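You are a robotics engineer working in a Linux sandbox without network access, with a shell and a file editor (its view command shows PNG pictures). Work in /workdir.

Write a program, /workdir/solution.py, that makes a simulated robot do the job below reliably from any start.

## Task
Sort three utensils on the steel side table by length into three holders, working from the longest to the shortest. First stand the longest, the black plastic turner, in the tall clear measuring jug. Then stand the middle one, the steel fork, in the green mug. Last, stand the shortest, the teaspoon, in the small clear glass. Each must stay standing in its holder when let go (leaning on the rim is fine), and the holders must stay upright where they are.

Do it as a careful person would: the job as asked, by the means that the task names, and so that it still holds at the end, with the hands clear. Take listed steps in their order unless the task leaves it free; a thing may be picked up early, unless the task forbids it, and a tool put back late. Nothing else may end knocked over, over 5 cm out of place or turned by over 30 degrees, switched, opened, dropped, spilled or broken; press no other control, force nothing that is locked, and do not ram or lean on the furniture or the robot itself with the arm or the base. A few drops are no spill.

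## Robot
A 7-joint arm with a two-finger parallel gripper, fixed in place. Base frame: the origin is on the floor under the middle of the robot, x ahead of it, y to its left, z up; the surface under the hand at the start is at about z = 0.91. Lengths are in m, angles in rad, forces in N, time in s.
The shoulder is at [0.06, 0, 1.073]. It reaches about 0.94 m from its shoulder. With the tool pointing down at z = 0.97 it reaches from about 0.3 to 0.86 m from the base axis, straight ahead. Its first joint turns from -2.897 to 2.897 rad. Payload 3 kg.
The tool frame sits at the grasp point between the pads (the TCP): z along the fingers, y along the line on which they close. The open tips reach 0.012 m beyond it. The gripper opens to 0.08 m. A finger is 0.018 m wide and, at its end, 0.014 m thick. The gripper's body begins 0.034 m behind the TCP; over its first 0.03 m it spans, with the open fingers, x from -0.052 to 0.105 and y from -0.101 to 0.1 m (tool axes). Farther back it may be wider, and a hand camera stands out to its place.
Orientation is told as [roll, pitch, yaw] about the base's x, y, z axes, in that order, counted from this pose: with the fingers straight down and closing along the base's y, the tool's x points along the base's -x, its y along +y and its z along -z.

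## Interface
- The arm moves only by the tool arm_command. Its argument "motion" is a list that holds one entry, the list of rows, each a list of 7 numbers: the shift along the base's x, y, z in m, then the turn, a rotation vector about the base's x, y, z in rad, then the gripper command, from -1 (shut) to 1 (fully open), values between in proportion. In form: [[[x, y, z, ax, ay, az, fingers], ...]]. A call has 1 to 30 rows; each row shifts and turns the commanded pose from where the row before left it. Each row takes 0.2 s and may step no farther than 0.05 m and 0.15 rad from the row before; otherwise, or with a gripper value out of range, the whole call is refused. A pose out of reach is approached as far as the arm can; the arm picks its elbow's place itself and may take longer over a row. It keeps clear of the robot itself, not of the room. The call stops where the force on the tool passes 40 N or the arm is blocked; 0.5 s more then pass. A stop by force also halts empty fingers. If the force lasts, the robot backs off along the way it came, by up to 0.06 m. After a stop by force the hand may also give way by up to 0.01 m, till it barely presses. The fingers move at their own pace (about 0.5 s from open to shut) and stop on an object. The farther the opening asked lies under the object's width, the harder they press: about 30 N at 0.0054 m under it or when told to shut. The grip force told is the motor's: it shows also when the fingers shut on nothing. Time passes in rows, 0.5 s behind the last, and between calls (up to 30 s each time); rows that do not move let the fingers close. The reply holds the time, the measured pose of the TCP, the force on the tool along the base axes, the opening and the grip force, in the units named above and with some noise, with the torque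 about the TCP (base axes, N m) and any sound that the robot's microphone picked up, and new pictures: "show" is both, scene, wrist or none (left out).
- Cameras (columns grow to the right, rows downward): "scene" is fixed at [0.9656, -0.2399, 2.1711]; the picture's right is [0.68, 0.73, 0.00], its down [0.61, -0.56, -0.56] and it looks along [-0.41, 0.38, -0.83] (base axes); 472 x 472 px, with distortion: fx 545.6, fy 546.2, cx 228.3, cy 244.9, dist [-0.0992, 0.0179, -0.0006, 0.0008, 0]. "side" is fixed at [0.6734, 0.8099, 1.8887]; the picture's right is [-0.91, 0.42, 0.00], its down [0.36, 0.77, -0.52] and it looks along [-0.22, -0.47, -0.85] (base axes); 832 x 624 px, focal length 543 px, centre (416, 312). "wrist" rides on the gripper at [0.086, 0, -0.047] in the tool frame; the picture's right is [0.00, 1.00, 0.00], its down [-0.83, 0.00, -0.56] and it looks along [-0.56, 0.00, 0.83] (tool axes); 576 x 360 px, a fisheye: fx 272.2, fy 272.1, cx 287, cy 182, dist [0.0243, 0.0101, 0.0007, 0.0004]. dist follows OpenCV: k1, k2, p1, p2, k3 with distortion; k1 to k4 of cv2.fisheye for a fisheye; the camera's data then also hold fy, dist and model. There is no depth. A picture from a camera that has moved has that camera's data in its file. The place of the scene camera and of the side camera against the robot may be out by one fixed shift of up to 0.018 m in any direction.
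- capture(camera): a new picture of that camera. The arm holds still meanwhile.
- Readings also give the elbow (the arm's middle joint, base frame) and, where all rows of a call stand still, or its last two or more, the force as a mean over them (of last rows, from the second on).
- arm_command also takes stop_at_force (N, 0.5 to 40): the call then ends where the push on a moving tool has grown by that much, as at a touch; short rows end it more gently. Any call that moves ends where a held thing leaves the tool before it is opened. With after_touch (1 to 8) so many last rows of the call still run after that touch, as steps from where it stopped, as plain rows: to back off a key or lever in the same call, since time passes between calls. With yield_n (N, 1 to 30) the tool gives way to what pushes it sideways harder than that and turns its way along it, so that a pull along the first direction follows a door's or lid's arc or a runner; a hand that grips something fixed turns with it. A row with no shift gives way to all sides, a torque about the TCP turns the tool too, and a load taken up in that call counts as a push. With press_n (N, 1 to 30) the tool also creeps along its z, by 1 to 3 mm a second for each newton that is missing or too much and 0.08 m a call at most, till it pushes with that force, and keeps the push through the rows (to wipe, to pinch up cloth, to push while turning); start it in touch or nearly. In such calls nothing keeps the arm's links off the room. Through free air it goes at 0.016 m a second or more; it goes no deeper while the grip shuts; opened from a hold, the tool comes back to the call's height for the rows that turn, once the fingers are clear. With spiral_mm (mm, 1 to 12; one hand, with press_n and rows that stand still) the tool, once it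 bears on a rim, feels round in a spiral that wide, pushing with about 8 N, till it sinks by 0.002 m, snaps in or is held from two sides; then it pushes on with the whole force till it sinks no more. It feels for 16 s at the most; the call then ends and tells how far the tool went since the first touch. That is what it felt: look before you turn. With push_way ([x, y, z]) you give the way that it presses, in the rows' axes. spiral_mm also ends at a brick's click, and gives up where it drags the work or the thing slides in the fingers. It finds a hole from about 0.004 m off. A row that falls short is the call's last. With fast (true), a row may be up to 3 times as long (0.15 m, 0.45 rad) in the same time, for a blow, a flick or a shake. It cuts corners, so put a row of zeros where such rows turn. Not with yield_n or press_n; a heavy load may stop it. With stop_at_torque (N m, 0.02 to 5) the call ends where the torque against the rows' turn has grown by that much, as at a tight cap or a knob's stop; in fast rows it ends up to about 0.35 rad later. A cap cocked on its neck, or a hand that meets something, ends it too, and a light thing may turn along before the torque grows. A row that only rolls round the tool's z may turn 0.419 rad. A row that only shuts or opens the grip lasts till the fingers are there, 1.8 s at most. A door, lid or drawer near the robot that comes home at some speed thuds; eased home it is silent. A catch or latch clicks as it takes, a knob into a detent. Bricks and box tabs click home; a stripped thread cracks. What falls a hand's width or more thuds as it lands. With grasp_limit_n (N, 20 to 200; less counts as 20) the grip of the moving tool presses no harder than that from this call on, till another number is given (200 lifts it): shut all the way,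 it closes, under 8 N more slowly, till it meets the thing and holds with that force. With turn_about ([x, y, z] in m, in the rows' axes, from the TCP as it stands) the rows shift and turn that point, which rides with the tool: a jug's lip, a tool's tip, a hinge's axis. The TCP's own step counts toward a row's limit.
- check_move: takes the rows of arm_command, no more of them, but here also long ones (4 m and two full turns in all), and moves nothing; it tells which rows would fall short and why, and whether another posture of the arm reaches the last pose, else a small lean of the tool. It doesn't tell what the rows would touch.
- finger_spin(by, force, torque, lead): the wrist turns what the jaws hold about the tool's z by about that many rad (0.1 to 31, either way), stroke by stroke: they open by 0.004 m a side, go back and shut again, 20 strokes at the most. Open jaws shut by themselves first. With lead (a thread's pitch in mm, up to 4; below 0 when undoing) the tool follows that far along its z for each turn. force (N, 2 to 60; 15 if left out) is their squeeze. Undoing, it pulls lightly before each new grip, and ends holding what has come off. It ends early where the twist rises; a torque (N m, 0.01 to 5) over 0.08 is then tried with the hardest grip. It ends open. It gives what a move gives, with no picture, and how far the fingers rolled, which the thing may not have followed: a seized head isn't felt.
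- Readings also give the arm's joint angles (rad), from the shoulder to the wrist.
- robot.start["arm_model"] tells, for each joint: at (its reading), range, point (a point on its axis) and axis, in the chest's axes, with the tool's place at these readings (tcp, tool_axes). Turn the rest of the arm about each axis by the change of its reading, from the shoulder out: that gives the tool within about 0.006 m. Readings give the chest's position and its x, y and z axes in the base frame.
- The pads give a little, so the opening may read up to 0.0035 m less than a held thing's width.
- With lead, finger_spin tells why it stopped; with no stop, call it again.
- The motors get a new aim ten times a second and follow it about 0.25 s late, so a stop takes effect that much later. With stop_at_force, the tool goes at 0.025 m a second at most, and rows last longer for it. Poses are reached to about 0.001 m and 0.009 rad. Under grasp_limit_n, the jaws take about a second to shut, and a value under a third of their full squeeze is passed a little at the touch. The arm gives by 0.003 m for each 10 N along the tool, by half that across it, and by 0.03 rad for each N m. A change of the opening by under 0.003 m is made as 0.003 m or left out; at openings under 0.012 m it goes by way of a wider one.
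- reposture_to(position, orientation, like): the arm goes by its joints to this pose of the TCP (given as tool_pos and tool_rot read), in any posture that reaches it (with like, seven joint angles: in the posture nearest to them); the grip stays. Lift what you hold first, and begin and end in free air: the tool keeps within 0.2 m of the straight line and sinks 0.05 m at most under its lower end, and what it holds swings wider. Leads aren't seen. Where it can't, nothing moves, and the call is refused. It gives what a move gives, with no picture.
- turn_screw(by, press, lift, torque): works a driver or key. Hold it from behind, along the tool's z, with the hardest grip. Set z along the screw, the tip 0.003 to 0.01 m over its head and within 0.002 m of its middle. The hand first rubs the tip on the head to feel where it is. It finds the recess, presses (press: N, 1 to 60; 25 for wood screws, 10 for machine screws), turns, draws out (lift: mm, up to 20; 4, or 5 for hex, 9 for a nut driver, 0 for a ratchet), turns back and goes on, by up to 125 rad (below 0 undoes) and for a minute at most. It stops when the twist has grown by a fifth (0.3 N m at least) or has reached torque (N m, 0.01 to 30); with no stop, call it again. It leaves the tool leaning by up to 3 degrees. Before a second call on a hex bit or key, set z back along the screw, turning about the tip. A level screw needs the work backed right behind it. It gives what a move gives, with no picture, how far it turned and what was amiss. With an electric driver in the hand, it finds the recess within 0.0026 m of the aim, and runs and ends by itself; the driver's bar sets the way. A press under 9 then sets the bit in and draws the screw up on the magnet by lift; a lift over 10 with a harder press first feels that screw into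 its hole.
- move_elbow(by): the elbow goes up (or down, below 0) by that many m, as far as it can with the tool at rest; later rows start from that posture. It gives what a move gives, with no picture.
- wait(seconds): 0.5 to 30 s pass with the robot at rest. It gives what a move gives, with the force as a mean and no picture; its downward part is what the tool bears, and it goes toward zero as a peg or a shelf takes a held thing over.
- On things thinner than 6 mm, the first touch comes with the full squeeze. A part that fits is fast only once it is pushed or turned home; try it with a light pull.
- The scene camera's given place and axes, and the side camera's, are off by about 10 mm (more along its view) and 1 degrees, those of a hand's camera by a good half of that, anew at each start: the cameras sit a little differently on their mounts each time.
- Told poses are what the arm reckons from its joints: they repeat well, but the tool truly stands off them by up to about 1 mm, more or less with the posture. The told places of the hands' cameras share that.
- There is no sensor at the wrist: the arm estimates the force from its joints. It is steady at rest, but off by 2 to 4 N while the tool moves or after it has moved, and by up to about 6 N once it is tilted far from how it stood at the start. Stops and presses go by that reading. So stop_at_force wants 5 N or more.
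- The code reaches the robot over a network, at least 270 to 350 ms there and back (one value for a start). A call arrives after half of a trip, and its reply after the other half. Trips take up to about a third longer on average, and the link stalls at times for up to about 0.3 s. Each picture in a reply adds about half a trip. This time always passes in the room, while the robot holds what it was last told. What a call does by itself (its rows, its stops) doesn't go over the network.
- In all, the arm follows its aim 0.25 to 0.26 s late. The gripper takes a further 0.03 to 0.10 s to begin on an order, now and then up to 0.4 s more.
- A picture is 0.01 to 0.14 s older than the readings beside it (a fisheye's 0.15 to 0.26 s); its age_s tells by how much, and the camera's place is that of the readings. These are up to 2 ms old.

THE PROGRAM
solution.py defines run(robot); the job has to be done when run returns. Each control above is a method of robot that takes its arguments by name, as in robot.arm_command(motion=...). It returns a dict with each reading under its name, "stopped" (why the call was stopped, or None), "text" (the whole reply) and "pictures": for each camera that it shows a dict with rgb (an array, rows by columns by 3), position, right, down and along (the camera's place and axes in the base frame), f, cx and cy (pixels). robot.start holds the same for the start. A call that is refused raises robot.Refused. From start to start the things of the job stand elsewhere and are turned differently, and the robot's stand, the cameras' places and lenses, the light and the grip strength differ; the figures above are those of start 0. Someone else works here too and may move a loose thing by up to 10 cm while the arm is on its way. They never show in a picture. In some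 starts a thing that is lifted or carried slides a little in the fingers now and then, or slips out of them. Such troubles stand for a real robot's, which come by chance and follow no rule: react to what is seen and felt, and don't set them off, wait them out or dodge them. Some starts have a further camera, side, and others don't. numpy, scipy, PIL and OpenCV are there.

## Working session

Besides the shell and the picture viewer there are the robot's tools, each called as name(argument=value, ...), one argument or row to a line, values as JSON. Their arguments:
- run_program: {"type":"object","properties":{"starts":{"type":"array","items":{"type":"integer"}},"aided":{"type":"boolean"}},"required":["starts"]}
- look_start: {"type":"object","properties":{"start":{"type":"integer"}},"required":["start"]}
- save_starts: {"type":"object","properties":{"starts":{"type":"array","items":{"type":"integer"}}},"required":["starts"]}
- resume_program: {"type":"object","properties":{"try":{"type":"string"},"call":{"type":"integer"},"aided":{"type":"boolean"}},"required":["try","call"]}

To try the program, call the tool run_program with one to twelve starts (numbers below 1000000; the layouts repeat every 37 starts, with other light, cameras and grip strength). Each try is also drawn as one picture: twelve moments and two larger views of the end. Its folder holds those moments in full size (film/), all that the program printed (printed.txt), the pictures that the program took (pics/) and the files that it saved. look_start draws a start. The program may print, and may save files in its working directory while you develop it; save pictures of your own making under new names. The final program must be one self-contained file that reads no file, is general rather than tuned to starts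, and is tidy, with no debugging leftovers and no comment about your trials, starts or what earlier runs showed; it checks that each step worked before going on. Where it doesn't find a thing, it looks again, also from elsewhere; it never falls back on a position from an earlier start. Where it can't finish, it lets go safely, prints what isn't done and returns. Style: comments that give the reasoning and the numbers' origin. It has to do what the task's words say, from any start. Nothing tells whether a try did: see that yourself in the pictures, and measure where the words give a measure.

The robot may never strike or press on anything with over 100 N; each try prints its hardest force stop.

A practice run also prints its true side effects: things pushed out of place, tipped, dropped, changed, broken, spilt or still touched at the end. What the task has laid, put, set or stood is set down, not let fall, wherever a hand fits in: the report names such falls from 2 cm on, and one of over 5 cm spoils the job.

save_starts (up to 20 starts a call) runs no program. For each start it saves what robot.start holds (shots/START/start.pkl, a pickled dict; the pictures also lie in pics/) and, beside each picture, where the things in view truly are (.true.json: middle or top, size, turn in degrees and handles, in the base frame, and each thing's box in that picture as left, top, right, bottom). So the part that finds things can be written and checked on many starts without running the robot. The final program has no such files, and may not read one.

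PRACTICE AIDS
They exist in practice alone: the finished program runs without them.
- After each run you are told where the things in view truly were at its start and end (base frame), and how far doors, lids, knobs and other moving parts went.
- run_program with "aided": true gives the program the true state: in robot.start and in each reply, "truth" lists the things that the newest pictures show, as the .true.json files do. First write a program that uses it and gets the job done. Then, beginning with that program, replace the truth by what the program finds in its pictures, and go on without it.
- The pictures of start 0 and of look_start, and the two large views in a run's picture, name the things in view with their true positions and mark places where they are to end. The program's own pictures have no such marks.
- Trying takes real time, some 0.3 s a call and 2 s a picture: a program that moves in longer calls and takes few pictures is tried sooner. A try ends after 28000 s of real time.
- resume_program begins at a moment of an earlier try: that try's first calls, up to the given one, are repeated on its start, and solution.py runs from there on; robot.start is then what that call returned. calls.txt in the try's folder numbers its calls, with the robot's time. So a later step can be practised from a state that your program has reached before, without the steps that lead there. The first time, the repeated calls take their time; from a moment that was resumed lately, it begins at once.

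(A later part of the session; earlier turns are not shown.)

```bash
cd /workdir; cat src/p2_arm.py src/p3_body.py
```

```text
# ---------------------------------------------------------------- the arm's model

def row_of_balls(start, end, count, radius):
    return [(*point, radius) for point in np.linspace(start, end, count)]


# Balls (x, y, z, radius in the tool frame) that cover the hand: the spans of the robot's
# description, shared out among its parts as the hand shows in profile.
HAND_BALLS = np.array(
    row_of_balls((0, -0.082, -0.057), (0, 0.082, -0.057), 9, 0.024)        # palm
    + row_of_balls((0, -0.076, -0.086), (0, 0.076, -0.086), 5, 0.034)      # back of the hand
    + row_of_balls((-0.039, -0.012, -0.056), (-0.039, 0.012, -0.056), 2, 0.018)  # box on its side
    + row_of_balls((0.093, -0.006, -0.062), (0.093, 0.006, -0.062), 2, 0.022)    # camera
    + row_of_balls((0.07, 0, -0.08), (0.045, 0, -0.092), 2, 0.012)         # camera's stalk
    + [(0, 0, -0.135, 0.072), (0, 0, -0.2, 0.058), (0, 0, -0.25, 0.055)])  # last link


MAST = (-0.17, 0.16, 0.04, 3.0)  # the pole on the robot's own stand: x, y, radius, top


def finger_balls(opening):
    """Balls over both fingers, which are 18 mm wide and 14 mm thick at the tip."""
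    return np.array([(0, side * (opening / 2 + out), z, radius) for side in (-1, 1)
                     for out, z, radius in ((0.007, 0.003, 0.011), (0.014, -0.019, 0.015))])


class Arm:
    """Kinematics from robot.start["arm_model"], for many postures at once."""

    def __init__(self, start):
        model, chest = start["arm_model"], np.array(start["chest position"])
        self.home = np.array(model["at"])
        self.low, self.high = np.array(model["range"]).T
        self.points = np.array(model["point"]) + chest
        self.axes = unit(np.array(model["axis"]))
        self.shoulder = self.points[0]
        self.tool = pose(model["tcp"] + chest,
                         Rotation.from_matrix(np.array(model["tool_axes"]).T).as_rotvec())

    def forward(self, joints):
        """The tool's poses, and a point and the axis of each joint."""
        link = np.tile(np.eye(4), (len(joints), 1, 1))
        points, axes = [], []
        for point, axis, angle in zip(self.points, self.axes, (joints - self.home).T):
            points.append(link[:, :3, :3] @ point + link[:, :3, 3])
            axes.append(link[:, :3, :3] @ axis)
            cross, angle = np.cross(np.eye(3), axis), angle[:, None, None]
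            link[:, :3, :3] = link[:, :3, :3] @ (np.eye(3) + np.sin(angle) * cross
                                                 + (1 - np.cos(angle)) * (cross @ cross))
            link[:, :3, 3] = points[-1] - link[:, :3, :3] @ point
        return link @ self.tool, np.stack(points, 1), np.stack(axes, 1)

    def solve(self, goals, joints, settle=0):
        """Damped least squares from these postures; gives the postures and their misses.

        For `settle` further rounds the spare freedom eases the joints off their ends and keeps
        the elbow up.  Without it the steps are the shortest, as are the robot's own in a row.
        """
        for step in range(settle + 15):
            tools, points, axes = self.forward(joints)
            # A turn of 1 rad counts as 0.3 m.
            miss = np.hstack([goals[..., :3, 3] - tools[:, :3, 3], 0.3 * turn_between(tools, goals)])
            columns = np.concatenate([np.cross(axes, tools[:, None, :3, 3] - points), 0.3 * axes], 2)
            rows = columns.transpose(0, 2, 1)
            ease = np.zeros_like(joints)
            if step < settle:
                ease = np.clip(joints, self.low + 0.4, self.high - 0.4) - joints
                ease[:, 2] -= 0.1 * joints[:, 2]
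            change = ease + (columns @ np.linalg.solve(rows @ columns + 2e-4 * np.eye(6),
                                                       miss[..., None] - rows @ ease[..., None]))[..., 0]
            change /= np.maximum(1, np.abs(change).max(1, keepdims=True) / 0.35)
            joints = np.clip(joints + change, self.low + 0.04, self.high - 0.04)
        return joints, norm(miss)

    def bend(self, joints, points):
        """The nearest postures that have the TCP at these points, however the tool turns."""
        for _ in range(8):
            tools, pivots, axes = self.forward(joints)
            columns = np.cross(axes, tools[:, None, :3, 3] - pivots)
            change = (columns @ np.linalg.solve(columns.transpose(0, 2, 1) @ columns + 1e-3 * np.eye(3),
                                                (points - tools[:, :3, 3])[..., None]))[..., 0]
            joints = np.clip(joints + np.clip(change, -0.3, 0.3), self.low + 0.04, self.high - 0.04)
            joints[:, 3] = np.maximum(joints[:, 3], 0.56)
        return joints

    def seeds(self, goals):
        """Eight postures for each goal to search from, spread over the wrist's two rolls."""
        wrists = [(-1.4, -2.6), (-1.4, -0.5), (-1.4, 1.2), (0, -3), (0, -1.5), (0, 0), (1.4, -2), (1.4, 0.5)]
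        joints = np.tile([[0, 0.3, 0, 1.7, five, 1.2, seven] for five, seven in wrists], (len(goals), 1, 1))
        joints[:, :, 0] = bearing(goals[:, :3, 3] - self.shoulder)[:, None]
        return joints

    def overreach(self, tools):
        """A guess at the elbow's strain from the wrist's distance alone; infinite out of reach."""
        # The wrist lies 0.2075 m behind the TCP and 0.088 m off the tool's axis, to any side;
        # the straight arm holds it 0.719 m from the shoulder.
        shoulder = apply(np.linalg.inv(tools), self.shoulder[None])[..., 0, :]
        distance = np.hypot(norm(shoulder[..., :2]) - 0.088, shoulder[..., 2] + 0.2075)
        return np.where(distance > 0.719, np.inf, np.clip((distance - 0.70) / 0.01, 0, None))

    def strain(self, joints):
        """0 for an easy posture; it grows near the joints' ends and with a straight elbow or wrist."""
        to_end = np.minimum(joints - self.low, self.high - joints)
        # The elbow is straight at 0.47 rad, where the arm cannot follow a row outward, and the
        # wrist at 0, where its two rolls line up and would have to spin.
        short = np.column_stack([0.3 - to_end, 0.85 - joints[:, 3], 0.45 - joints[:, 5], np.abs(joints[:, 4]) - 2.2])
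        return np.where((joints[:, 3] > 0.56) & (joints[:, 5] > 0.15),
                        6 * np.clip(short, 0, None).sum(1) + 0.3 * np.abs(joints[:, 2]), np.inf)

    def clearance(self, joints, obstacles, opening, load):
        """The least gap from hand, arm and load (balls in the tool frame) to anything else."""
        tools, points, axes = self.forward(joints)
        elbow, wrist = points[:, 3], points[:, 5]
        # Wrist and forearm are about 0.11 m thick, and bulge along the sixth axis.
        links = np.stack([wrist, wrist + 0.055 * axes[:, 5], wrist - 0.055 * axes[:, 5]]
                         + [wrist + share * (elbow - wrist) for share in (0.25, 0.5, 0.75, 1)], 1)
        obstacles = [*obstacles, MAST]
        gap = np.minimum(hand_clearance(tools, obstacles, opening, load),
                         np.minimum(gaps(links, obstacles), links[..., 2] - TABLE).min(1) - 0.058)
        # The robot's own column and upper arm, as rods of 0.085 m radius.
        balls = np.vstack([HAND_BALLS, load])
        centres = apply(tools, balls[:, :3]) - self.shoulder
        for rod in (-0.35 * UP[None], elbow - self.shoulder):
            along = np.clip((centres @ rod[:, :, None]) / (rod ** 2).sum(1)[:, None, None], 0, 1)
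            gap = np.minimum(gap, (norm(centres - along * rod[:, None]) - balls[:, 3]).min(1) - 0.085)
        return gap


def gaps(points, obstacles):
    """Distance from points to the nearest obstacle, an upright cylinder (x, y, radius, top)."""
    gap = np.full(points.shape[:-1], 1.0)
    for x, y, radius, top in obstacles:
        aside, above = np.sqrt((points[..., 0] - x) ** 2 + (points[..., 1] - y) ** 2) - radius, points[..., 2] - top
        gap = np.minimum(gap, np.where((aside > 0) & (above > 0), np.sqrt(aside ** 2 + above ** 2),
                                       np.maximum(aside, above)))
    return gap


def hand_clearance(tools, obstacles, opening, load):
    """The least gap round the hand.  Only the fingers and the load are meant to meet the table."""
    balls = np.vstack([HAND_BALLS, finger_balls(opening), load])
    centres = apply(tools, balls[:, :3])
    # The table's height is known exactly, so a gap to it counts as 8 mm more than others.
    over_table = centres[..., :len(HAND_BALLS), 2] - HAND_BALLS[:, 3] - TABLE + 0.008
    return np.minimum((gaps(centres, obstacles) - balls[:, 3]).min(-1), over_table.min(-1))


NO_LOAD = np.zeros((0, 4))


@dataclass
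class Plan:
    """One of several candidate moves: its tool poses, the postures there, and its cost."""
    index: int
    tools: np.ndarray
    joints: np.ndarray
    cost: float


def plan_moves(arm, joints_now, moves, costs, obstacles, opening, load=NO_LOAD, most=60):
    """Plans for the candidate moves that the arm can make, the cheapest first.

    A move is a list of tool poses along a line; the first is the most hemmed in and the last
    is the one in free air, where the arm arrives.
    """
    def crowding(gap):
        # 4 mm is about what the places are good to; a gap under 30 mm is taken only at need.
        return np.where(gap < 0.004, np.inf, 3 * np.clip(1 - gap / 0.03, 0, None) ** 2)

    # The costly search for postures is spent on the moves that look best without it.
    rough = costs + arm.overreach(moves).max(1)
    tried = np.flatnonzero(np.isfinite(rough))
    rough[tried] += crowding(hand_clearance(moves[tried], obstacles, opening, load).min(1))
    tried = np.argsort(rough)[:min(most, np.isfinite(rough).sum())]
    if not len(tried):
        return []
    joints = arm.seeds(moves[tried, 0])
    tried, joints = np.repeat(tried, joints.shape[1]), joints.reshape(-1, 7)
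    postures, strain, gap = [], 0, 1
    for key in range(moves.shape[1]):
        joints, miss = arm.solve(moves[tried, key], joints, settle=0 if key else 25)
        postures.append(joints)
        strain = np.maximum(strain, np.where(miss < 5e-4, arm.strain(joints), np.inf))
        gap = np.minimum(gap, arm.clearance(joints, obstacles, opening, load))
    total = costs[tried] + strain + crowding(gap) + 0.1 * np.abs(joints - joints_now).sum(1)
    postures, plans = np.stack(postures, 1), {}
    for k in np.argsort(total)[:np.isfinite(total).sum()]:
        plans.setdefault(tried[k], Plan(tried[k], moves[tried[k]], postures[k], total[k]))
    return list(plans.values())


# ---------------------------------------------------------------- moving

HAND_DOWN = about("y", np.pi)  # the tool at roll, pitch and yaw 0


class Body:
    """Moves the robot and keeps its newest readings."""

    def __init__(self, robot):
        self.robot, self.arm = robot, Arm(robot.start)
        self.opening = robot.start["grip_width"]  # as last asked
        self.load = NO_LOAD
        self.note(robot.start)

    def note(self, reply):
        self.joints, self.width = np.array(reply["joint angles"]), reply["grip_width"]
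        self.tool = pose(reply["tool_pos"], Rotation.from_euler("xyz", reply["tool_rot"]).as_rotvec()) @ HAND_DOWN
        self.stopped = reply["stopped"]

    def gripping(self):
        # The thinnest handle is 4.6 mm wide, and the pads may hide 3.5 mm of that.
        return self.opening == 0 and self.width > 0.001

    def rows(self, rows, **options):
        fingers = self.opening / 0.04 - 1
        self.note(self.robot.arm_command(motion=[[[*map(float, row), fingers] for row in rows]], **options))

    def grip(self, opening):
        self.opening = opening
        self.rows(np.zeros((2, 6)))

    def slide(self, goal, step=0.02, **options):
        """Goes straight to a pose, or till something stops the tool."""
        shift, turn = goal[:3, 3] - self.tool[:3, 3], turn_between(self.tool, goal)
        count = int(np.clip(max(norm(shift) / step, norm(turn) / 0.1) + 1, 1, 30))
        self.rows([np.hstack([shift, turn]) / count] * count, **options)

    def feel(self, goal):
        """Goes slowly to a pose and stops at a touch: 7 N is just over the reading's own error."""
        self.slide(goal, step=0.004, stop_at_force=7)

    def check(self, goal):
        if len(self.load) and not self.gripping():
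            raise Trouble("the utensil slipped out of the fingers")
        if self.stopped or norm(goal[:3, 3] - self.tool[:3, 3]) > 0.005:
            raise Trouble(f"the arm fell short: {self.stopped}")

    def go(self, goal):
        self.slide(goal)
        self.check(goal)

    def route(self, joints, obstacles, risk):
        """Postures that lead to this one, as low and as straight as the room allows.

        The joints give the hand's turn on the way, and the TCP is held to a line that may rise
        and bow.  A load is led where `risk` tells that it would land best if it slipped.
        """
        ends = np.array([self.joints, joints])
        start, end = self.arm.forward(ends)[0][:, :3, 3]
        rise, bow = combinations((0, 0.03, 0.06, 0.1, 0.15, 0.2, 0.27), (0, -0.06, 0.06, -0.14, 0.14))[..., None, None]
        share = np.linspace(0, 1, 33)[:, None]
        across = np.clip((share - rise / 2) / (1 - rise), 0, 1)  # a high way starts and ends straight up
        hump = np.minimum(1, 4 * np.minimum(share, 1 - share))
        points = (start + across * (end - start) + rise * hump * UP
                  + bow * np.sin(np.pi * across) * heading(bearing(end - start) + np.pi / 2))
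        radial = (points - self.arm.shoulder) * [1, 1, 0]
        points += hump * unit(radial) * np.clip(0.33 - norm(radial), 0, None)[..., None]  # round the column
        routes = self.arm.bend((ends[0] + across * (ends[1] - ends[0])).reshape(-1, 7), points.reshape(-1, 3))
        gap = self.arm.clearance(routes, obstacles, self.opening, self.load).reshape(len(points), -1)
        tools = self.arm.forward(routes)[0].reshape(len(points), -1, 4, 4)
        # Ask for 30 mm of room, but near either end for little more than it has itself.
        need = (gap[0, [0, -1]] - 0.003 + 0.12 * norm(tools[..., None, :3, 3] - [start, end])).min(-1)
        lack = np.clip(np.minimum(need, 0.03) - gap, 0, None).max(1)
        lengths = norm(np.diff(tools[..., :3, 3], axis=1))
        if len(self.load):
            lengths *= 1 + 2 * risk(apply(tools[:, 1:], self.load[:, :3].mean(0)[None])[..., 0, :])
        cost = 60 * lack + lengths.sum(1)
        best = cost.argmin()
        debug('route', rise.ravel()[best], bow.ravel()[best], round(lack[best], 3), round(gap[best].min(), 3))
        if lack[best] > 0.015:
            raise Trouble("there is no clear way for the arm")
        return routes.reshape(len(points), -1, 7)[best]

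    def travel(self, goal, joints, obstacles, risk):
        """Follows a route in hops so short that the joints' straight way stays within 8 mm of it."""
        route, at = self.route(joints, obstacles, risk), 0
        tools = self.arm.forward(route)[0]
        tools[-1] = goal
        while at < len(route) - 1:
            to = at + 1
            while to < len(route) - 1 and np.abs(route[to + 1] - route[at]).max() < 0.7:
                cut = self.arm.forward(np.linspace(route[at], route[to + 1], to + 2 - at))[0]
                if norm(cut[:, :3, 3] - tools[at:to + 2, :3, 3]).max() > 0.008:
                    break
                to += 1
            angles = Rotation.from_matrix((tools[to] @ HAND_DOWN)[:3, :3]).as_euler("xyz")
            try:
                self.note(self.robot.reposture_to(position=tools[to, :3, 3].tolist(),
                                                  orientation=angles.tolist(), like=route[to].tolist()))
            except self.robot.Refused:
                debug('refused')
                self.slide(tools[to])  # a hop is short enough to be made by rows as well
            self.check(tools[to])
            at = to
```

```bash
cd /workdir; cat src/p4_view.py
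```

```text
# ---------------------------------------------------------------- pictures

CELL = 0.004  # of the grids on which things are searched for: under the thinnest handle's width


def edge_field(rgb):
    """Each pixel's edge as a complex number: about 1 long on a clear edge, at twice its normal's angle.

    Doubling the angle makes bright-on-dark and dark-on-bright the same, as steel and glass need,
    and lets the edges of a speckled floor cancel.
    """
    logs = np.log(rgb.astype(np.float32) + 20)
    grey = logs.mean(2)
    # Colour is grainier than brightness, so it is smoothed more and counts for less.
    layers = (cv2.GaussianBlur(grey, (0, 0), 0.7), 0.7 * cv2.GaussianBlur(logs[..., 1] - grey, (0, 0), 1.2))
    slopes = [(cv2.Sobel(layer, -1, 1, 0) + 1j * cv2.Sobel(layer, -1, 0, 1)) / 8 for layer in layers]
    power = sum(np.abs(slope) ** 2 for slope in slopes)
    # An edge must stand out from the grain and the shading around it; among edges, all count alike.
    usual = cv2.medianBlur(np.uint8(np.clip(np.sqrt(power) * 4000, 0, 255)), 21) / np.float32(4000)
    return sum(slope ** 2 for slope in slopes) / (cv2.dilate(power, np.ones((3, 3))) + (2 * usual + 0.003) ** 2)


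def glint_field(rgb, size):
    """From 0 to 1, how far each pixel is from the median of so many around it.

    Polished steel mirrors the room and so stands out all over, while the table, its shading and
    even its straight edge all follow their median.
    """
    grey = np.uint8(rgb.mean(2))
    median = cv2.medianBlur(grey, int(np.clip(size, 15, 151)) | 1)
    departure = np.abs(np.log((cv2.GaussianBlur(np.float32(grey), (0, 0), 0.6) + 20) / (np.float32(median) + 20)))
    return departure / (departure + 0.06)  # 6 % is well over the cameras' grain


def layers(values):
    """Complex numbers as the pairs of real ones that OpenCV works on."""
    return np.ascontiguousarray(values, np.complex64)[..., None].view(np.float32)


def sample(image, pixels):
    """The values of a real or complex image at pixels x + iy, and 0 outside it."""
    where = layers(pixels.reshape(-1, pixels.shape[-1]))
    if np.iscomplexobj(image):
        return cv2.remap(layers(image), where, None, cv2.INTER_LINEAR).view(np.complex64).reshape(pixels.shape)
    return cv2.remap(image, where, None, cv2.INTER_LINEAR).reshape(pixels.shape)


class View:
    """A picture from the hand's camera; pixels are complex numbers x + iy."""

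    def __init__(self, picture, tool, width, correction):
        self.told = np.eye(4)
        self.told[:3] = np.column_stack([picture[key] for key in ("right", "down", "along", "position")])
        self.tool, self.width = tool, width
        self.focus, self.centre = (picture["f"], picture["fy"]), complex(picture["cx"], picture["cy"])
        self.lens = picture["dist"]
        self.rgb = picture['rgb']
        self.field = edge_field(picture["rgb"])
        self.glints = glint_field(picture["rgb"], 0.04 * self.focus[0] / (self.told[2, 3] - TABLE))
        self.correct(correction)

    def correct(self, correction):
        """Takes the camera's true place on its mount, and blanks the fingers and the lens's dark rim."""
        self.camera, self.blurred = self.told @ correction, {}
        self.free = np.zeros(self.field.shape, np.float32)
        cv2.circle(self.free, (round(self.centre.real), round(self.centre.imag)), round(1.1 * self.focus[0]), 1, -1)
        self.free[[0, 1, -2, -1]] = self.free[:, [0, 1, -2, -1]] = 0
        for side in (-1, 1):
            # The pad and the finger behind it, by their ends: from y to y off the pad's face, at z.
            for part in (((-0.001, 0.015, 0.011), (-0.001, 0.017, -0.009)), ((0.006, 0.017, -0.007), (0.015, 0.035, -0.04))):
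                self.blank(apply(self.tool, np.array([(x, side * (self.width / 2 + y), z) for *ys, z in part
                                                      for y in ys for x in (-0.011, 0.011)])))

    def blank(self, points):
        """Blanks the convex body between these points, as far as it is in front of the lens."""
        pixels = self.project(points[unit(points - self.camera[:3, 3]) @ self.camera[:3, 2] > 0.2])
        if len(pixels):
            hull = cv2.convexHull(np.int32(np.round(layers(pixels))))
            cv2.fillConvexPoly(self.free, hull, 0)
            cv2.polylines(self.free, [hull], True, 0, thickness=5)  # an edge is about that many pixels wide

    def without(self, places):
        """The same picture with these things blanked, so that they are not taken for others."""
        view = copy.copy(self)
        view.free, view.blurred = self.free.copy(), {}
        for shape, place in places.items():
            for solid in shape.solids:
                view.blank(apply(place, solid))
        return view

    def project(self, points, camera=None):
        camera = self.camera if camera is None else camera
        x, y, z = camera[:3, :3].T @ (points.reshape(-1, 3) - camera[:3, 3]).T
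        aside = np.sqrt(x * x + y * y) + 1e-9
        angle = np.arctan2(aside, z)
        square = np.minimum(angle * angle, 2)  # the lens's polynomial holds only within the picture
        k1, k2, k3, k4 = self.lens
        scale = angle / aside * (1 + square * (k1 + square * (k2 + square * (k3 + square * k4))))
        return (self.centre + self.focus[0] * scale * x + 1j * (self.focus[1] * scale * y)).reshape(points.shape[:-1])

    def edges(self, blur):
        """The edge field, spread by about that many pixels."""
        blur = 2.0 ** np.round(np.log2(np.clip(blur, 0.5, 16)))
        if blur not in self.blurred:
            self.blurred[blur] = cv2.GaussianBlur(layers(self.field * self.free), (0, 0), blur).view(np.complex64)[..., 0]
        # A thin edge fades as it is spread; this restores its height.
        return self.blurred[blur], np.hypot(1, blur / 0.8)

    def pixels_per_metre(self, point):
        return self.focus[0] / norm(point - self.camera[:3, 3])

    def outline(self, shape, place):
        return shape.outline(eye=(np.linalg.inv(place) @ self.camera)[:3, 3])

    def trace(self, shape, places):
        """An outline's strokes in the picture: their middles, unit normals and lengths in view."""
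        ends = self.project(apply(places, self.outline(shape, places[0]).reshape(-1, 3)))
        middles, spans = (ends[:, ::2] + ends[:, 1::2]) / 2, ends[:, 1::2] - ends[:, ::2] + 1e-9
        lengths = np.abs(spans)
        return middles, 1j * spans / lengths, lengths * sample(self.free, middles)

    def overlap(self, shape, places, slack):
        """For each place, the length of outline that lies on edges, give or take `slack` metres."""
        middles, normals, lengths = self.trace(shape, places)
        field, gain = self.edges(slack * self.pixels_per_metre(places[0, :3, 3]))
        return gain * (lengths * (sample(field, middles) / normals ** 2).real).sum(1), lengths.sum(1)

    def snap(self, shape, place, slack=0.0008):
        """The nearest edge to each stroke: its pixel, normal, strength and the stroke's length in view."""
        middles, normals, lengths = (values[0] for values in self.trace(shape, place[None]))
        reach = max(1.0, slack * self.pixels_per_metre(place[:3, 3]))
        pixels = middles[:, None] + normals[:, None] * np.linspace(-reach, reach, 9)
        strengths = (sample(self.field, pixels) / normals[:, None] ** 2).real
        return pixels[np.arange(len(pixels)), strengths.argmax(1)], normals, strengths.max(1), lengths

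    def spread_out(self, grid):
        """A level grid's pixels, their steps along its x and y, and how well each cell is seen."""
        pixels = np.complex64(self.project(grid))
        along_y, along_x = np.gradient(pixels)
        # Far parts count for less, by the pixels that they have for each cell.
        return pixels, along_x, along_y, sample(self.free, pixels) * np.minimum(np.minimum(abs(along_x), abs(along_y)), 5)

    def edges_on(self, grid):
        pixels, along_x, along_y, seen = self.spread_out(grid)
        field, gain = self.edges(0.4 * CELL * self.focus[0] / (self.camera[2, 3] - TABLE))
        normals = np.sqrt(sample(field, pixels))
        turned = (normals * along_x.conj()).real + 1j * (normals * along_y.conj()).real
        return seen * float(gain) * (abs(normals) * turned / (abs(turned) + 1e-9)) ** 2, seen

    def glints_on(self, grid):
        pixels, _, _, seen = self.spread_out(grid)
        return seen ** 2 * sample(self.glints, pixels), seen ** 2


def agreement(shape, place, views):
    """The share of the outline in view that lies on an edge, and that outline's length in pixels."""
    strengths, lengths = np.hstack([np.array(view.snap(shape, place)[2:]) for view in views])
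    return (strengths * lengths).sum() / (lengths.sum() + 20), lengths.sum()


def fit(shape, guess, spread, views, frame=None, rounds=9):
    """The pose near a guess whose outline lies best on the edges of these views.

    `spread` is the guess's doubt in shift and turn along the axes of `frame`.  Each round draws
    poses, keeps the best tenth and draws the next ones like those, on ever sharper edges.
    """
    views = [view for view in views if view.trace(shape, guess[None])[2].sum() > 20]
    if not views:
        return guess
    frame = pose(guess[:3, 3]) if frame is None else frame
    local, spread = np.linalg.inv(frame) @ guess, np.array(spread)
    draws = np.random.default_rng(0).standard_normal((rounds, 50 * np.count_nonzero(spread), 6)) * (spread > 0)
    draws[:, 0] = 0
    mean, scatter = np.zeros(6), np.eye(6)
    for draw in draws:
        steps = mean + draw @ scatter.T
        places = frame @ pose((steps * spread)[:, :3], (steps * spread)[:, 3:]) @ local
        slack = max(0.0004, 0.3 * norm(apply(places, shape.corners).std(0)).mean())
        on_edges, in_view = np.sum([view.overlap(shape, places, slack) for view in views], 0)
        scores = on_edges / (in_view.mean() + 20) - 0.004 * (steps ** 2).sum(1)
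        best = steps[np.argsort(-scores)[:len(steps) // 10]]
        # Some of the old scatter is kept, so that the search does not freeze too early.
        scatter = np.linalg.cholesky(0.85 * np.cov(best.T) + 0.15 * scatter @ scatter.T + 1e-12 * np.eye(6))
        mean = best.mean(0)
    return frame @ pose((mean * spread)[:3], (mean * spread)[3:]) @ local


def correlate(spectrum, points, weights):
    """For each cell of a field, the weighted sum of its values at these points round the cell."""
    stencil = np.zeros(spectrum.shape, np.complex64)
    np.add.at(stencil, tuple(np.round(points[..., 1::-1].reshape(-1, 2) / CELL).astype(int).T), weights.ravel())
    return fft.ifft2(spectrum * fft.fft2(stencil).conj()).real


def edge_scores(shape, views, grid, slack):
    """How well the outline matches at each turn and cell; the views may disagree by `slack` metres."""
    scores, weights, size = 0, 0, 2 * round(slack / CELL) + 1
    for group in [[view] for view in views] if slack else [views]:
        part = np.zeros((len(shape.turns), *grid.shape[:2]), np.float32)
        for lines in shape.levels:
            lines = apply(shape.rests[0], lines)
            field, seen = np.sum([view.edges_on(grid + lines[..., 2].mean() * UP) for view in group], 0)
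            spectrum, weights = fft.fft2(field), weights + seen.real
            for score, turn in zip(part, shape.turns):
                starts, ends = apply(about("z", turn), lines).swapaxes(0, 1)
                spans = (ends - starts) @ [1, 1j, 0]
                score += correlate(spectrum, np.linspace(starts, ends, 15)[1::2], np.tile(-spans ** 2 / abs(spans), 7))
        scores += np.array([cv2.blur(cv2.dilate(score, np.ones((size, size))), (size, size)) for score in part])
    # Halfway between a sum and a mean over the views: a match gains by being seen often.
    return scores / np.sqrt(cv2.blur(weights / weights.max(), (15, 15)) + 0.2)


def glint_level(glints, seen):
    """The mean over the views, as a logarithm: steel on a calm top then beats clutter among clutter."""
    return np.log((glints + 0.1) / (seen + 0.4) + 0.05)  # what is unseen counts as glinting by a quarter


def glint_scores(shape, views, grid):
    """How much more it glints on the utensil than beside it, at each turn and cell."""
    field, seen = np.sum([view.glints_on(grid + (TABLE + 0.008) * UP) for view in views], 0)
    spectrum = fft.fft2(glint_level(field, seen))
    return np.array([correlate(spectrum, apply(about("z", turn), shape.patch_points), shape.patch_weights.mean(0))
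                     for turn in shape.turns])


def candidates(shape, views, low, high, count, slack=0):
    """The best few spots for a thing between two corners, from a search over all cells and turns."""
    x, y = np.meshgrid(*(start + CELL * np.arange(fft.next_fast_len(round((end - start) / CELL)))
                         for start, end in zip(low, high)))
    grid = np.dstack([x, y, np.zeros_like(x)])
    scores = glint_scores(shape, views, grid) if shape in STEEL else edge_scores(shape, views, grid, slack)
    spots = []
    for _ in range(count):
        turn, row, column = np.unravel_index(scores.argmax(), scores.shape)
        spots.append(pose(grid[row, column], shape.turns[turn] * UP))
        # The next one must lie 24 mm off, or be turned by 30 degrees.
        alike = np.cos(np.subtract(shape.turns, shape.turns[turn])) > np.cos(30 * DEG)
        scores[alike, max(row - 6, 0):row + 7, max(column - 6, 0):column + 7] = -np.inf
    return spots


def contrast(shape, place, views):
    """For each of a utensil's parts, how much more it glints on that part than beside it."""
    glints = seen = 0
    for view in views:
        pixels = view.project(apply(place, shape.patch_points))
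        part = sample(view.free, pixels) * (view.pixels_per_metre(place[:3, 3]) * CELL) ** 2
        glints, seen = glints + part * sample(view.glints, pixels), seen + part
    return shape.patch_weights @ glint_level(glints, seen)


def calibrate(places, views, correction, doubt):
    """The camera's correction and the things' places that together fit the edges of all views best.

    With `doubt` each view first finds the things by itself, within about that many metres.
    """
    marks = []
    for (k, (shape, place)), view in itertools.product(enumerate(places.items()), views):
        if doubt and agreement(shape, place, [view])[1] > 60:
            place = fit(shape, place, (doubt, doubt, doubt / 2, 0, 0, 0), [view])
        share, length = agreement(shape, place, [view])
        if share > 0.35 and length > 60:
            pixels, normals, strengths, lengths = view.snap(shape, place)
            # An edge is placed to about half a pixel, however long its stroke.
            weights = (strengths > 0.3) * np.clip(lengths, 0, 4) ** 0.5 / 0.5
            marks.append((k, view, apply(places[shape], view.outline(shape, place).mean(1)), pixels, weights / normals))
    stated = np.repeat([0.007, 0.6 * DEG], 3)  # the mount's error, from the robot's description

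    def misses(unknowns):
        mount, shifts = pose(unknowns[:3], unknowns[3:6]), np.pad(unknowns[6:].reshape(-1, 2), ((0, 0), (0, 1)))
        return np.hstack([unknowns[:6] / stated, unknowns[6:] / 0.05] + [
            ((view.project(points + shifts[k], view.told @ mount) - pixels) * across).real
            for k, view, points, pixels, across in marks])

    start = np.hstack([correction[:3, 3], turn_between(np.eye(4), correction), np.zeros(2 * len(places))])
    best = least_squares(misses, start, loss="soft_l1", f_scale=2, x_scale=0.01).x
    debug('calib', len(marks), np.round(best[:6] * [1e3, 1e3, 1e3, 57.3, 57.3, 57.3], 1), np.round(np.abs(misses(best)).mean(), 2))
    return pose(best[:3], best[3:6]), {shape: pose((*shift, 0)) @ place
                                       for (shape, place), shift in zip(places.items(), best[6:].reshape(-1, 2))}
```

```bash
cd /workdir; cat src/p5_eyes.py; cat dev/wrap.py dev/drop.py dev/mku.sh dev/mk.sh; cat dev/snap.py dev/sn.py
```

```text
# ---------------------------------------------------------------- knowing where things are

# An outline on its thing agrees by 0.45 (steel, clear plastic) to 0.85 (black on white); fitted
# to a bare top or to a speckled floor it agrees by about 0.15.
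CHANCE, PLAUSIBLE = 0.15, 0.35


def evidence(share, length):
    """An agreement's excess over chance, which is the surer the more pixels of outline it rests on."""
    return (share - CHANCE) * np.sqrt(length)


def likeness(shape, place, views):
    """The outline's agreement and its length in view; for steel, glints count for half."""
    share, length = agreement(shape, place, views)
    if shape in STEEL:
        parts = contrast(shape, place, views)
        share = (share + 0.5 * parts.mean() + 0.2 * parts.min()) / 2
    return share, length


def merit(shape, place, views):
    """Ranks matches by their excess over chance, weighed by how much of them was in view."""
    share, length = likeness(shape, place, views)
    return (share - CHANCE) * length ** 0.25


def on_table(shape, doubt):
    """The spread of a fit in which a thing only shifts and turns on the table."""
    return doubt, doubt, 0, 0, 0, 10 * doubt * (len(shape.turns) > 1)


class Eyes:
    """Takes pictures with the hand's camera and keeps the things' places."""

    def __init__(self, body):
        self.body, self.places, self.correction = body, {}, np.eye(4)
        self.first = self.view_of(body.robot.start)
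        self.mount = np.linalg.inv(body.tool) @ self.first.camera
        shoulder = body.arm.shoulder[:2]
        self.reach = shoulder - (0.3, 1), shoulder + 1.05  # corners of all that the arm can touch in front

    def view_of(self, reply):
        return View(reply["pictures"]["wrist"], self.body.tool, self.body.width, self.correction)

    def look(self):
        return self.view_of(self.body.robot.capture(camera="wrist"))

    def views_for(self, shape, views):
        """The views with all else blanked, but for the dish where this thing may lie on it."""
        on_dish = shape is TURNER or (shape in STEEL and shape in self.places and DISH in self.places
                                      and norm((self.places[shape] - self.places[DISH])[:2, 3]) < 0.2)
        others = {other: place for other, place in self.places.items()
                  if other is not shape and not (other is DISH and on_dish)}
        return [view.without(others) for view in views]

    # -------------------------------- the first map

    def anchor(self, views):
        """Finds the two plainest outlines in spite of the mount's error, and corrects that by them."""
        self.places.clear()
        for shape in (MUG, DISH):
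            self.places[shape] = candidates(shape, views, *self.reach, 1, slack=0.009)[0] @ shape.rests[0]
        self.calibrate(views, 0.008, 0.001)
        for shape in (MUG, DISH):
            debug('anchor', shape.name, np.round(agreement(shape, self.places[shape], views), 2))
            if agreement(shape, self.places[shape], views)[0] < PLAUSIBLE:
                del self.places[shape]

    def calibrate(self, views, *doubts):
        for doubt in doubts:
            rounds = {shape: place for shape, place in self.places.items() if isinstance(shape, Round)}
            self.correction, places = calibrate(rounds, views, self.correction, doubt)
            self.places.update(places)
            for view in views:
                view.correct(self.correction)

    def turn_handle(self, shape, views):
        """Turns a cup till its handle lies on edges."""
        if getattr(shape, "handle", None):
            places = self.places[shape] @ about("z", np.arange(0, 360, 3) * DEG)
            self.places[shape] = max(places, key=lambda place: sum(
                view.overlap(shape.handle, place[None], 0.002)[0] for view in views))

    # -------------------------------- things on the table

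    def matches(self, shape, views, corners, count):
        """The best few places between two corners, roughly fitted, the best first."""
        places = [fit(shape, spot @ shape.rests[0], on_table(shape, 0.004), views, rounds=4)
                  for spot in candidates(shape, views, *corners, count)]
        return sorted(places, key=lambda place: -merit(shape, place, views))

    def overlaps(self, shape, place):
        """Whether a utensil at that place lies over another thing, as seen from above."""
        others = [block for other in self.places if other is not shape for block in other.blocks(self.places[other])]
        return shape in PAIRS and gaps(apply(place, shape.edges) * [1, 1, 0], others).min() < 0

    def search(self, shape, views, corners):
        """The likeliest place between two corners, and how well it looks like the thing."""
        views, tries = self.views_for(shape, views), []
        for match, rest in itertools.product(self.matches(shape, views, corners, 6)[:2], shape.rests):
            # From above, face down looks much like face up, in which utensils settle far more often.
            weight = 1 if rest[2, 2] > 0 else 0.9
            place = fit(shape, match @ np.linalg.inv(shape.rests[0]) @ rest, on_table(shape, 0.003), views)
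            tries.append((weight * merit(shape, place, views), place))
            if self.overlaps(shape, place):
                # It may be raised and tipped.  So free a pose always fits a little better, which is allowed for.
                place = pose(0.009 * UP) @ place
                place = fit(shape, place, (0.004, 0.004, 0.005, 0.1, 0.06, 0.03), views, place, rounds=12)
                tries.append((0.93 * weight * merit(shape, place, views), place))
        _, place = max(tries, key=lambda one: one[0])
        debug('search', shape.name, np.round(place[:3, 3], 3), np.round(likeness(shape, place, views), 2), [round(one[0], 2).item() for one in tries])
        return place, likeness(shape, place, views)[0]

    def follow(self, shape, view):
        """Refits a thing near its known place; tells whether the picture shows it there.

        Only edges count, since from close by the table's own highlights outshine the steel's.
        """
        views = self.views_for(shape, [view])
        place = fit(shape, self.places[shape], on_table(shape, 0.005), views)
        share, length = agreement(shape, place, views)
        debug('follow', shape.name, round(share, 2), round(likeness(shape, place, views)[0], 2), round(length), round(1e3 * apart(shape, place, self.places[shape]), 1))
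        if share < 2 * CHANCE or length < 120:
            return False
        # Pushed along its length, a utensil still covers a part of its old outline.
        for shift in np.linspace(-0.1, 0.1, 16) if shape in PAIRS else ():
            rival = fit(shape, pose(shift * heading(bearing(place[:3, 0]))) @ place, on_table(shape, 0.004), views, rounds=5)
            if (apart(shape, place, rival) > 0.025
                    and evidence(*agreement(shape, rival, views)) > 1.08 * evidence(share, length)):
                debug('rival', agreement(shape, rival, views), apart(shape, place, rival))
                return False
        self.places[shape] = place
        return True

    def confirm(self, shape, view):
        """As `follow`, for a thing that has just been found, which must also look its part."""
        least = 0.5 if shape is TURNER else PLAUSIBLE  # black is plain on any ground
        return self.follow(shape, view) and likeness(shape, self.places[shape], self.views_for(shape, [view]))[0] > least

    def gone(self, holder, view):
        """Whether a picture that ought to show a holder at its place plainly does not."""
        views = self.views_for(holder, [view])
        share, length = agreement(holder, fit(holder, self.places[holder], (0.002, 0.002, 0.002, 0, 0, 0), views), views)
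        if length > 150 and share < 0.35: debug('gone?', holder.name, round(share, 2), round(length))
        return length > 150 and share < 0.25

    # -------------------------------- utensils off the table

    def in_hand(self, shape, held, view):
        """A utensil's pose in the tool's frame, which is `held` unless the picture tells otherwise.

        One picture shows a swing between the pads mostly as a change in size, so a new pose is
        taken only where it fits clearly better than the old one does within the camera's errors.
        """
        pads = view.tool @ pose(turn=turn_between(np.eye(4), held))

        def tried(swing, spread):
            place = fit(shape, pads @ about("y", swing * DEG) @ np.linalg.inv(pads) @ view.tool @ held, spread, [view], pads)
            return agreement(shape, place, [view])[0] - 0.002 * abs(swing), place

        kept, _ = tried(0, (0.001, 0.001, 0.0015, 0.1, 0.012, 0.01))
        best, place = max((tried(swing, (0.005, 0.001, 0.002, 0.1, 0.05, 0.01)) for swing in (0, -8, 8, -16, 16, -26, 26)),
                          key=lambda one: one[0])
        debug('hand', round(kept, 2), round(best, 2), round(1e3 * apart(shape, place, view.tool @ held)))
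        return np.linalg.inv(view.tool) @ place if best > max(kept + 0.08, PLAUSIBLE) else held

    def stands(self, shape, views):
        """Whether these views, taken from different sides, show the utensil standing in its holder."""
        holder = PAIRS[shape]
        if holder.wall == "opaque":
            views = [view.without({holder: self.places[holder]}) for view in views]
        guesses = self.places[holder] @ shape.leaning_in(holder)

        def total(shares, lengths):
            # No view counts for more than 200 pixels of outline, so that all have to agree.
            return evidence(shares, np.minimum(lengths, 200)).sum(0)

        on_edges, in_view = np.swapaxes([view.overlap(shape, guesses, 0.002) for view in views], 0, 1)
        scores, tries = total(on_edges / (in_view + 20), in_view), []
        for _ in range(5):
            guess = guesses[scores.argmax()]
            scores[apart(shape, guess, guesses) < 0.015] = -np.inf
            place = fit(shape, guess, (0.003, 0.003, 0.003, 0.25, 0.04, 0.04), views, guess)
            tries.append((total(*np.transpose([agreement(shape, place, [view]) for view in views])), place))
        best, place = max(tries, key=lambda one: one[0])
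        debug('stands', shape.name, round(best, 1), np.round([agreement(shape, place, [view]) for view in views], 2).tolist())
        # That is a plausible match over 130 pixels in each of two views.
        if best > 4.5:
            self.places[shape] = place
        return best > 4.5


import pickle, time, traceback
LOG=[]
np.set_printoptions(suppress=True)
def debug(*a):
    with open('debug.txt','a') as f: _print(len(LOG)-1,*a,file=f)
class Rec:
    def __init__(s,r): s._r=r; s.start=r.start; s.Refused=r.Refused; LOG.append(('start',{},r.start))
    def __getattr__(s,n):
        def f(**k):
            o=getattr(s._r,n)(**k); LOG.append((n,k,o)); return o
        return f
_run=run
_print=print
def print(*a,**k):
    if not k: debug('PRINT',*a)
    _print(*a,**k)
def run(robot):
    t=time.process_time()
    try: _run(Rec(robot))
    except Exception: print(traceback.format_exc()[-350:])
    finally:
        debug('cpu',round(time.process_time()-t)); pickle.dump(LOG,open('log.pkl','wb'))


_pick=Job.pick; DROPS=[]; RNG=np.random.default_rng()
def pick(self,shape):
    if not DROPS: DROPS.append(self.places[shape].copy()); DROPS[0][:2,3]=self.places[DISH][:2,3]+(.03,-.02)
    _pick(self,shape)
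    if not self.in_hand: return
    if len(DROPS)>4: self.body.go(pose(-.06*UP)@self.body.tool); self.let_go(); raise self.body.robot.Refused('enough')
    n=200; P=DROPS[0]
    off=np.c_[RNG.normal(0,.03,(n,2)),RNG.uniform(.05,.07,n)]
    tools=pose(P[:3,3]+off)@about('z',bearing(P[:3,0])+RNG.normal(0,.9,n))@about('y',RNG.uniform(0,.4,n))@about('x',RNG.normal(0,.2,n)+np.pi*(self.held[2,2]>0))@np.linalg.inv(self.held)
    plans=self.plans(tools[:,None],RNG.uniform(0,5,n),load=self.body.load)
    DROPS.append(0)
    if plans: self.arrive(plans[0])
    self.body.opening=.035; self.body.rows(np.zeros((4,6))); self.body.opening=0; self.body.rows(np.zeros((2,6)))
    raise Trouble('the DROP')
Job.pick=pick

_init=Job.__init__; N=[0]
def init(self,robot):
    _init(self,robot); self.first=[TURNER,FORK,SPOON][int(__import__('os').getcwd().split('start')[-1])%3]
def nxt(self):
    return self.first
_back=Job.back_off
def back(self):
    N[0]+=1
    if N[0]>11: raise self.body.robot.Refused('stuck')
    _back(self)
Job.__init__=init; Job.next_utensil=nxt; Job.back_off=back
def print(*a,**k):
    debug('PRINT',*a)
    if 'Trace' in a[0] or 'Error' in a[0] or 'refused' in a[0]: _print(*a)
#!/bin/sh
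cd /workdir/dev; S=../src; ./mk.sh $S/p0_head.py $S/p1_shapes.py $S/p2_arm.py $S/p3_body.py $S/p4_view.py $S/p5_eyes.py $S/p6_job.py wrap.py
#!/bin/sh
cd /workdir/dev; cat "$@" > /workdir/solution.py
# replays runs with their own solution.py and stores the program's state at each look
import sys,pickle,copy,os
from geo import loadlog
import numpy as np
class End(BaseException): pass
for run_ in sys.argv[1:]:
    src=open(f'/workdir/runs/{run_}/solution.py').read(); G={'__name__':'builtins'}
    exec(compile(src[:src.index('import pickle, time')],'s','exec'),G)
    class Replay:
        class Refused(Exception): pass
        def __init__(s): s.L=loadlog(run_); s.start=s.L[0][2]; s.i=0
        def __getattr__(s,n):
            def f(**k):
                if s.i+1>=len(s.L): raise End('log ends')
                m,kk,o=s.L[s.i+1]
                if m!=n: raise End(f'parts at {s.i+1}')
                s.i+=1; return o
            return f
    R=Replay(); G['debug']=lambda *a:0; G['print']=lambda *a:0; S=[]
    ol=G['Job'].look
    def look(self):
        v=ol(self); S.append(dict(i=R.i,pic=R.L[R.i][2]['pictures']['wrist'],tool=v.tool,width=v.width,corr=self.eyes.correction,places={k.name:p.copy() for k,p in self.places.items()},
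            hand=self.in_hand and self.in_hand.name,held=self.held,lost=[s.name for s in self.lost],done=[s.name for s in self.done],by=[sys._getframe(k).f_code.co_name for k in (1,2,3)],truth=R.L[R.i][2].get('truth'),
            shape=getattr(sys._getframe(1).f_locals.get('shape') or sys._getframe(2).f_locals.get('shape'),'name',None)))
        return v
    G['Job'].look=look
    try: G['run'](R)
    except End as e: print(run_,e)
    pickle.dump(S,open(f'snap_{run_}.pkl','wb')); print(run_,len(S),flush=True)
from t6 import *
SH={s.name:s for s in (JUG,MUG,GLASS,DISH,PAD,ROLL,TRAY,TURNER,FORK,SPOON)}; NAME={v:k for k,v in TRUE.items()}
def snaps(pats):
    for f in sorted(g for p in pats for g in glob.glob(f'snap_{p}.pkl')):
        for s in pickle.load(open(f,'rb')):
            s['run']=f[5:-4].replace('_start','.'); E=Eyes.__new__(Eyes); E.places={SH[k]:p for k,p in s['places'].items()}; E.correction=s['corr']; s['E']=E
            s['view']=lambda s=s:View(s['pic'],s['tool'],s['width'],s['corr'])
            s['tr']={TRUE[t['name']]:t for t in s['truth'] or [] if t['name'] in TRUE}
            yield s
```

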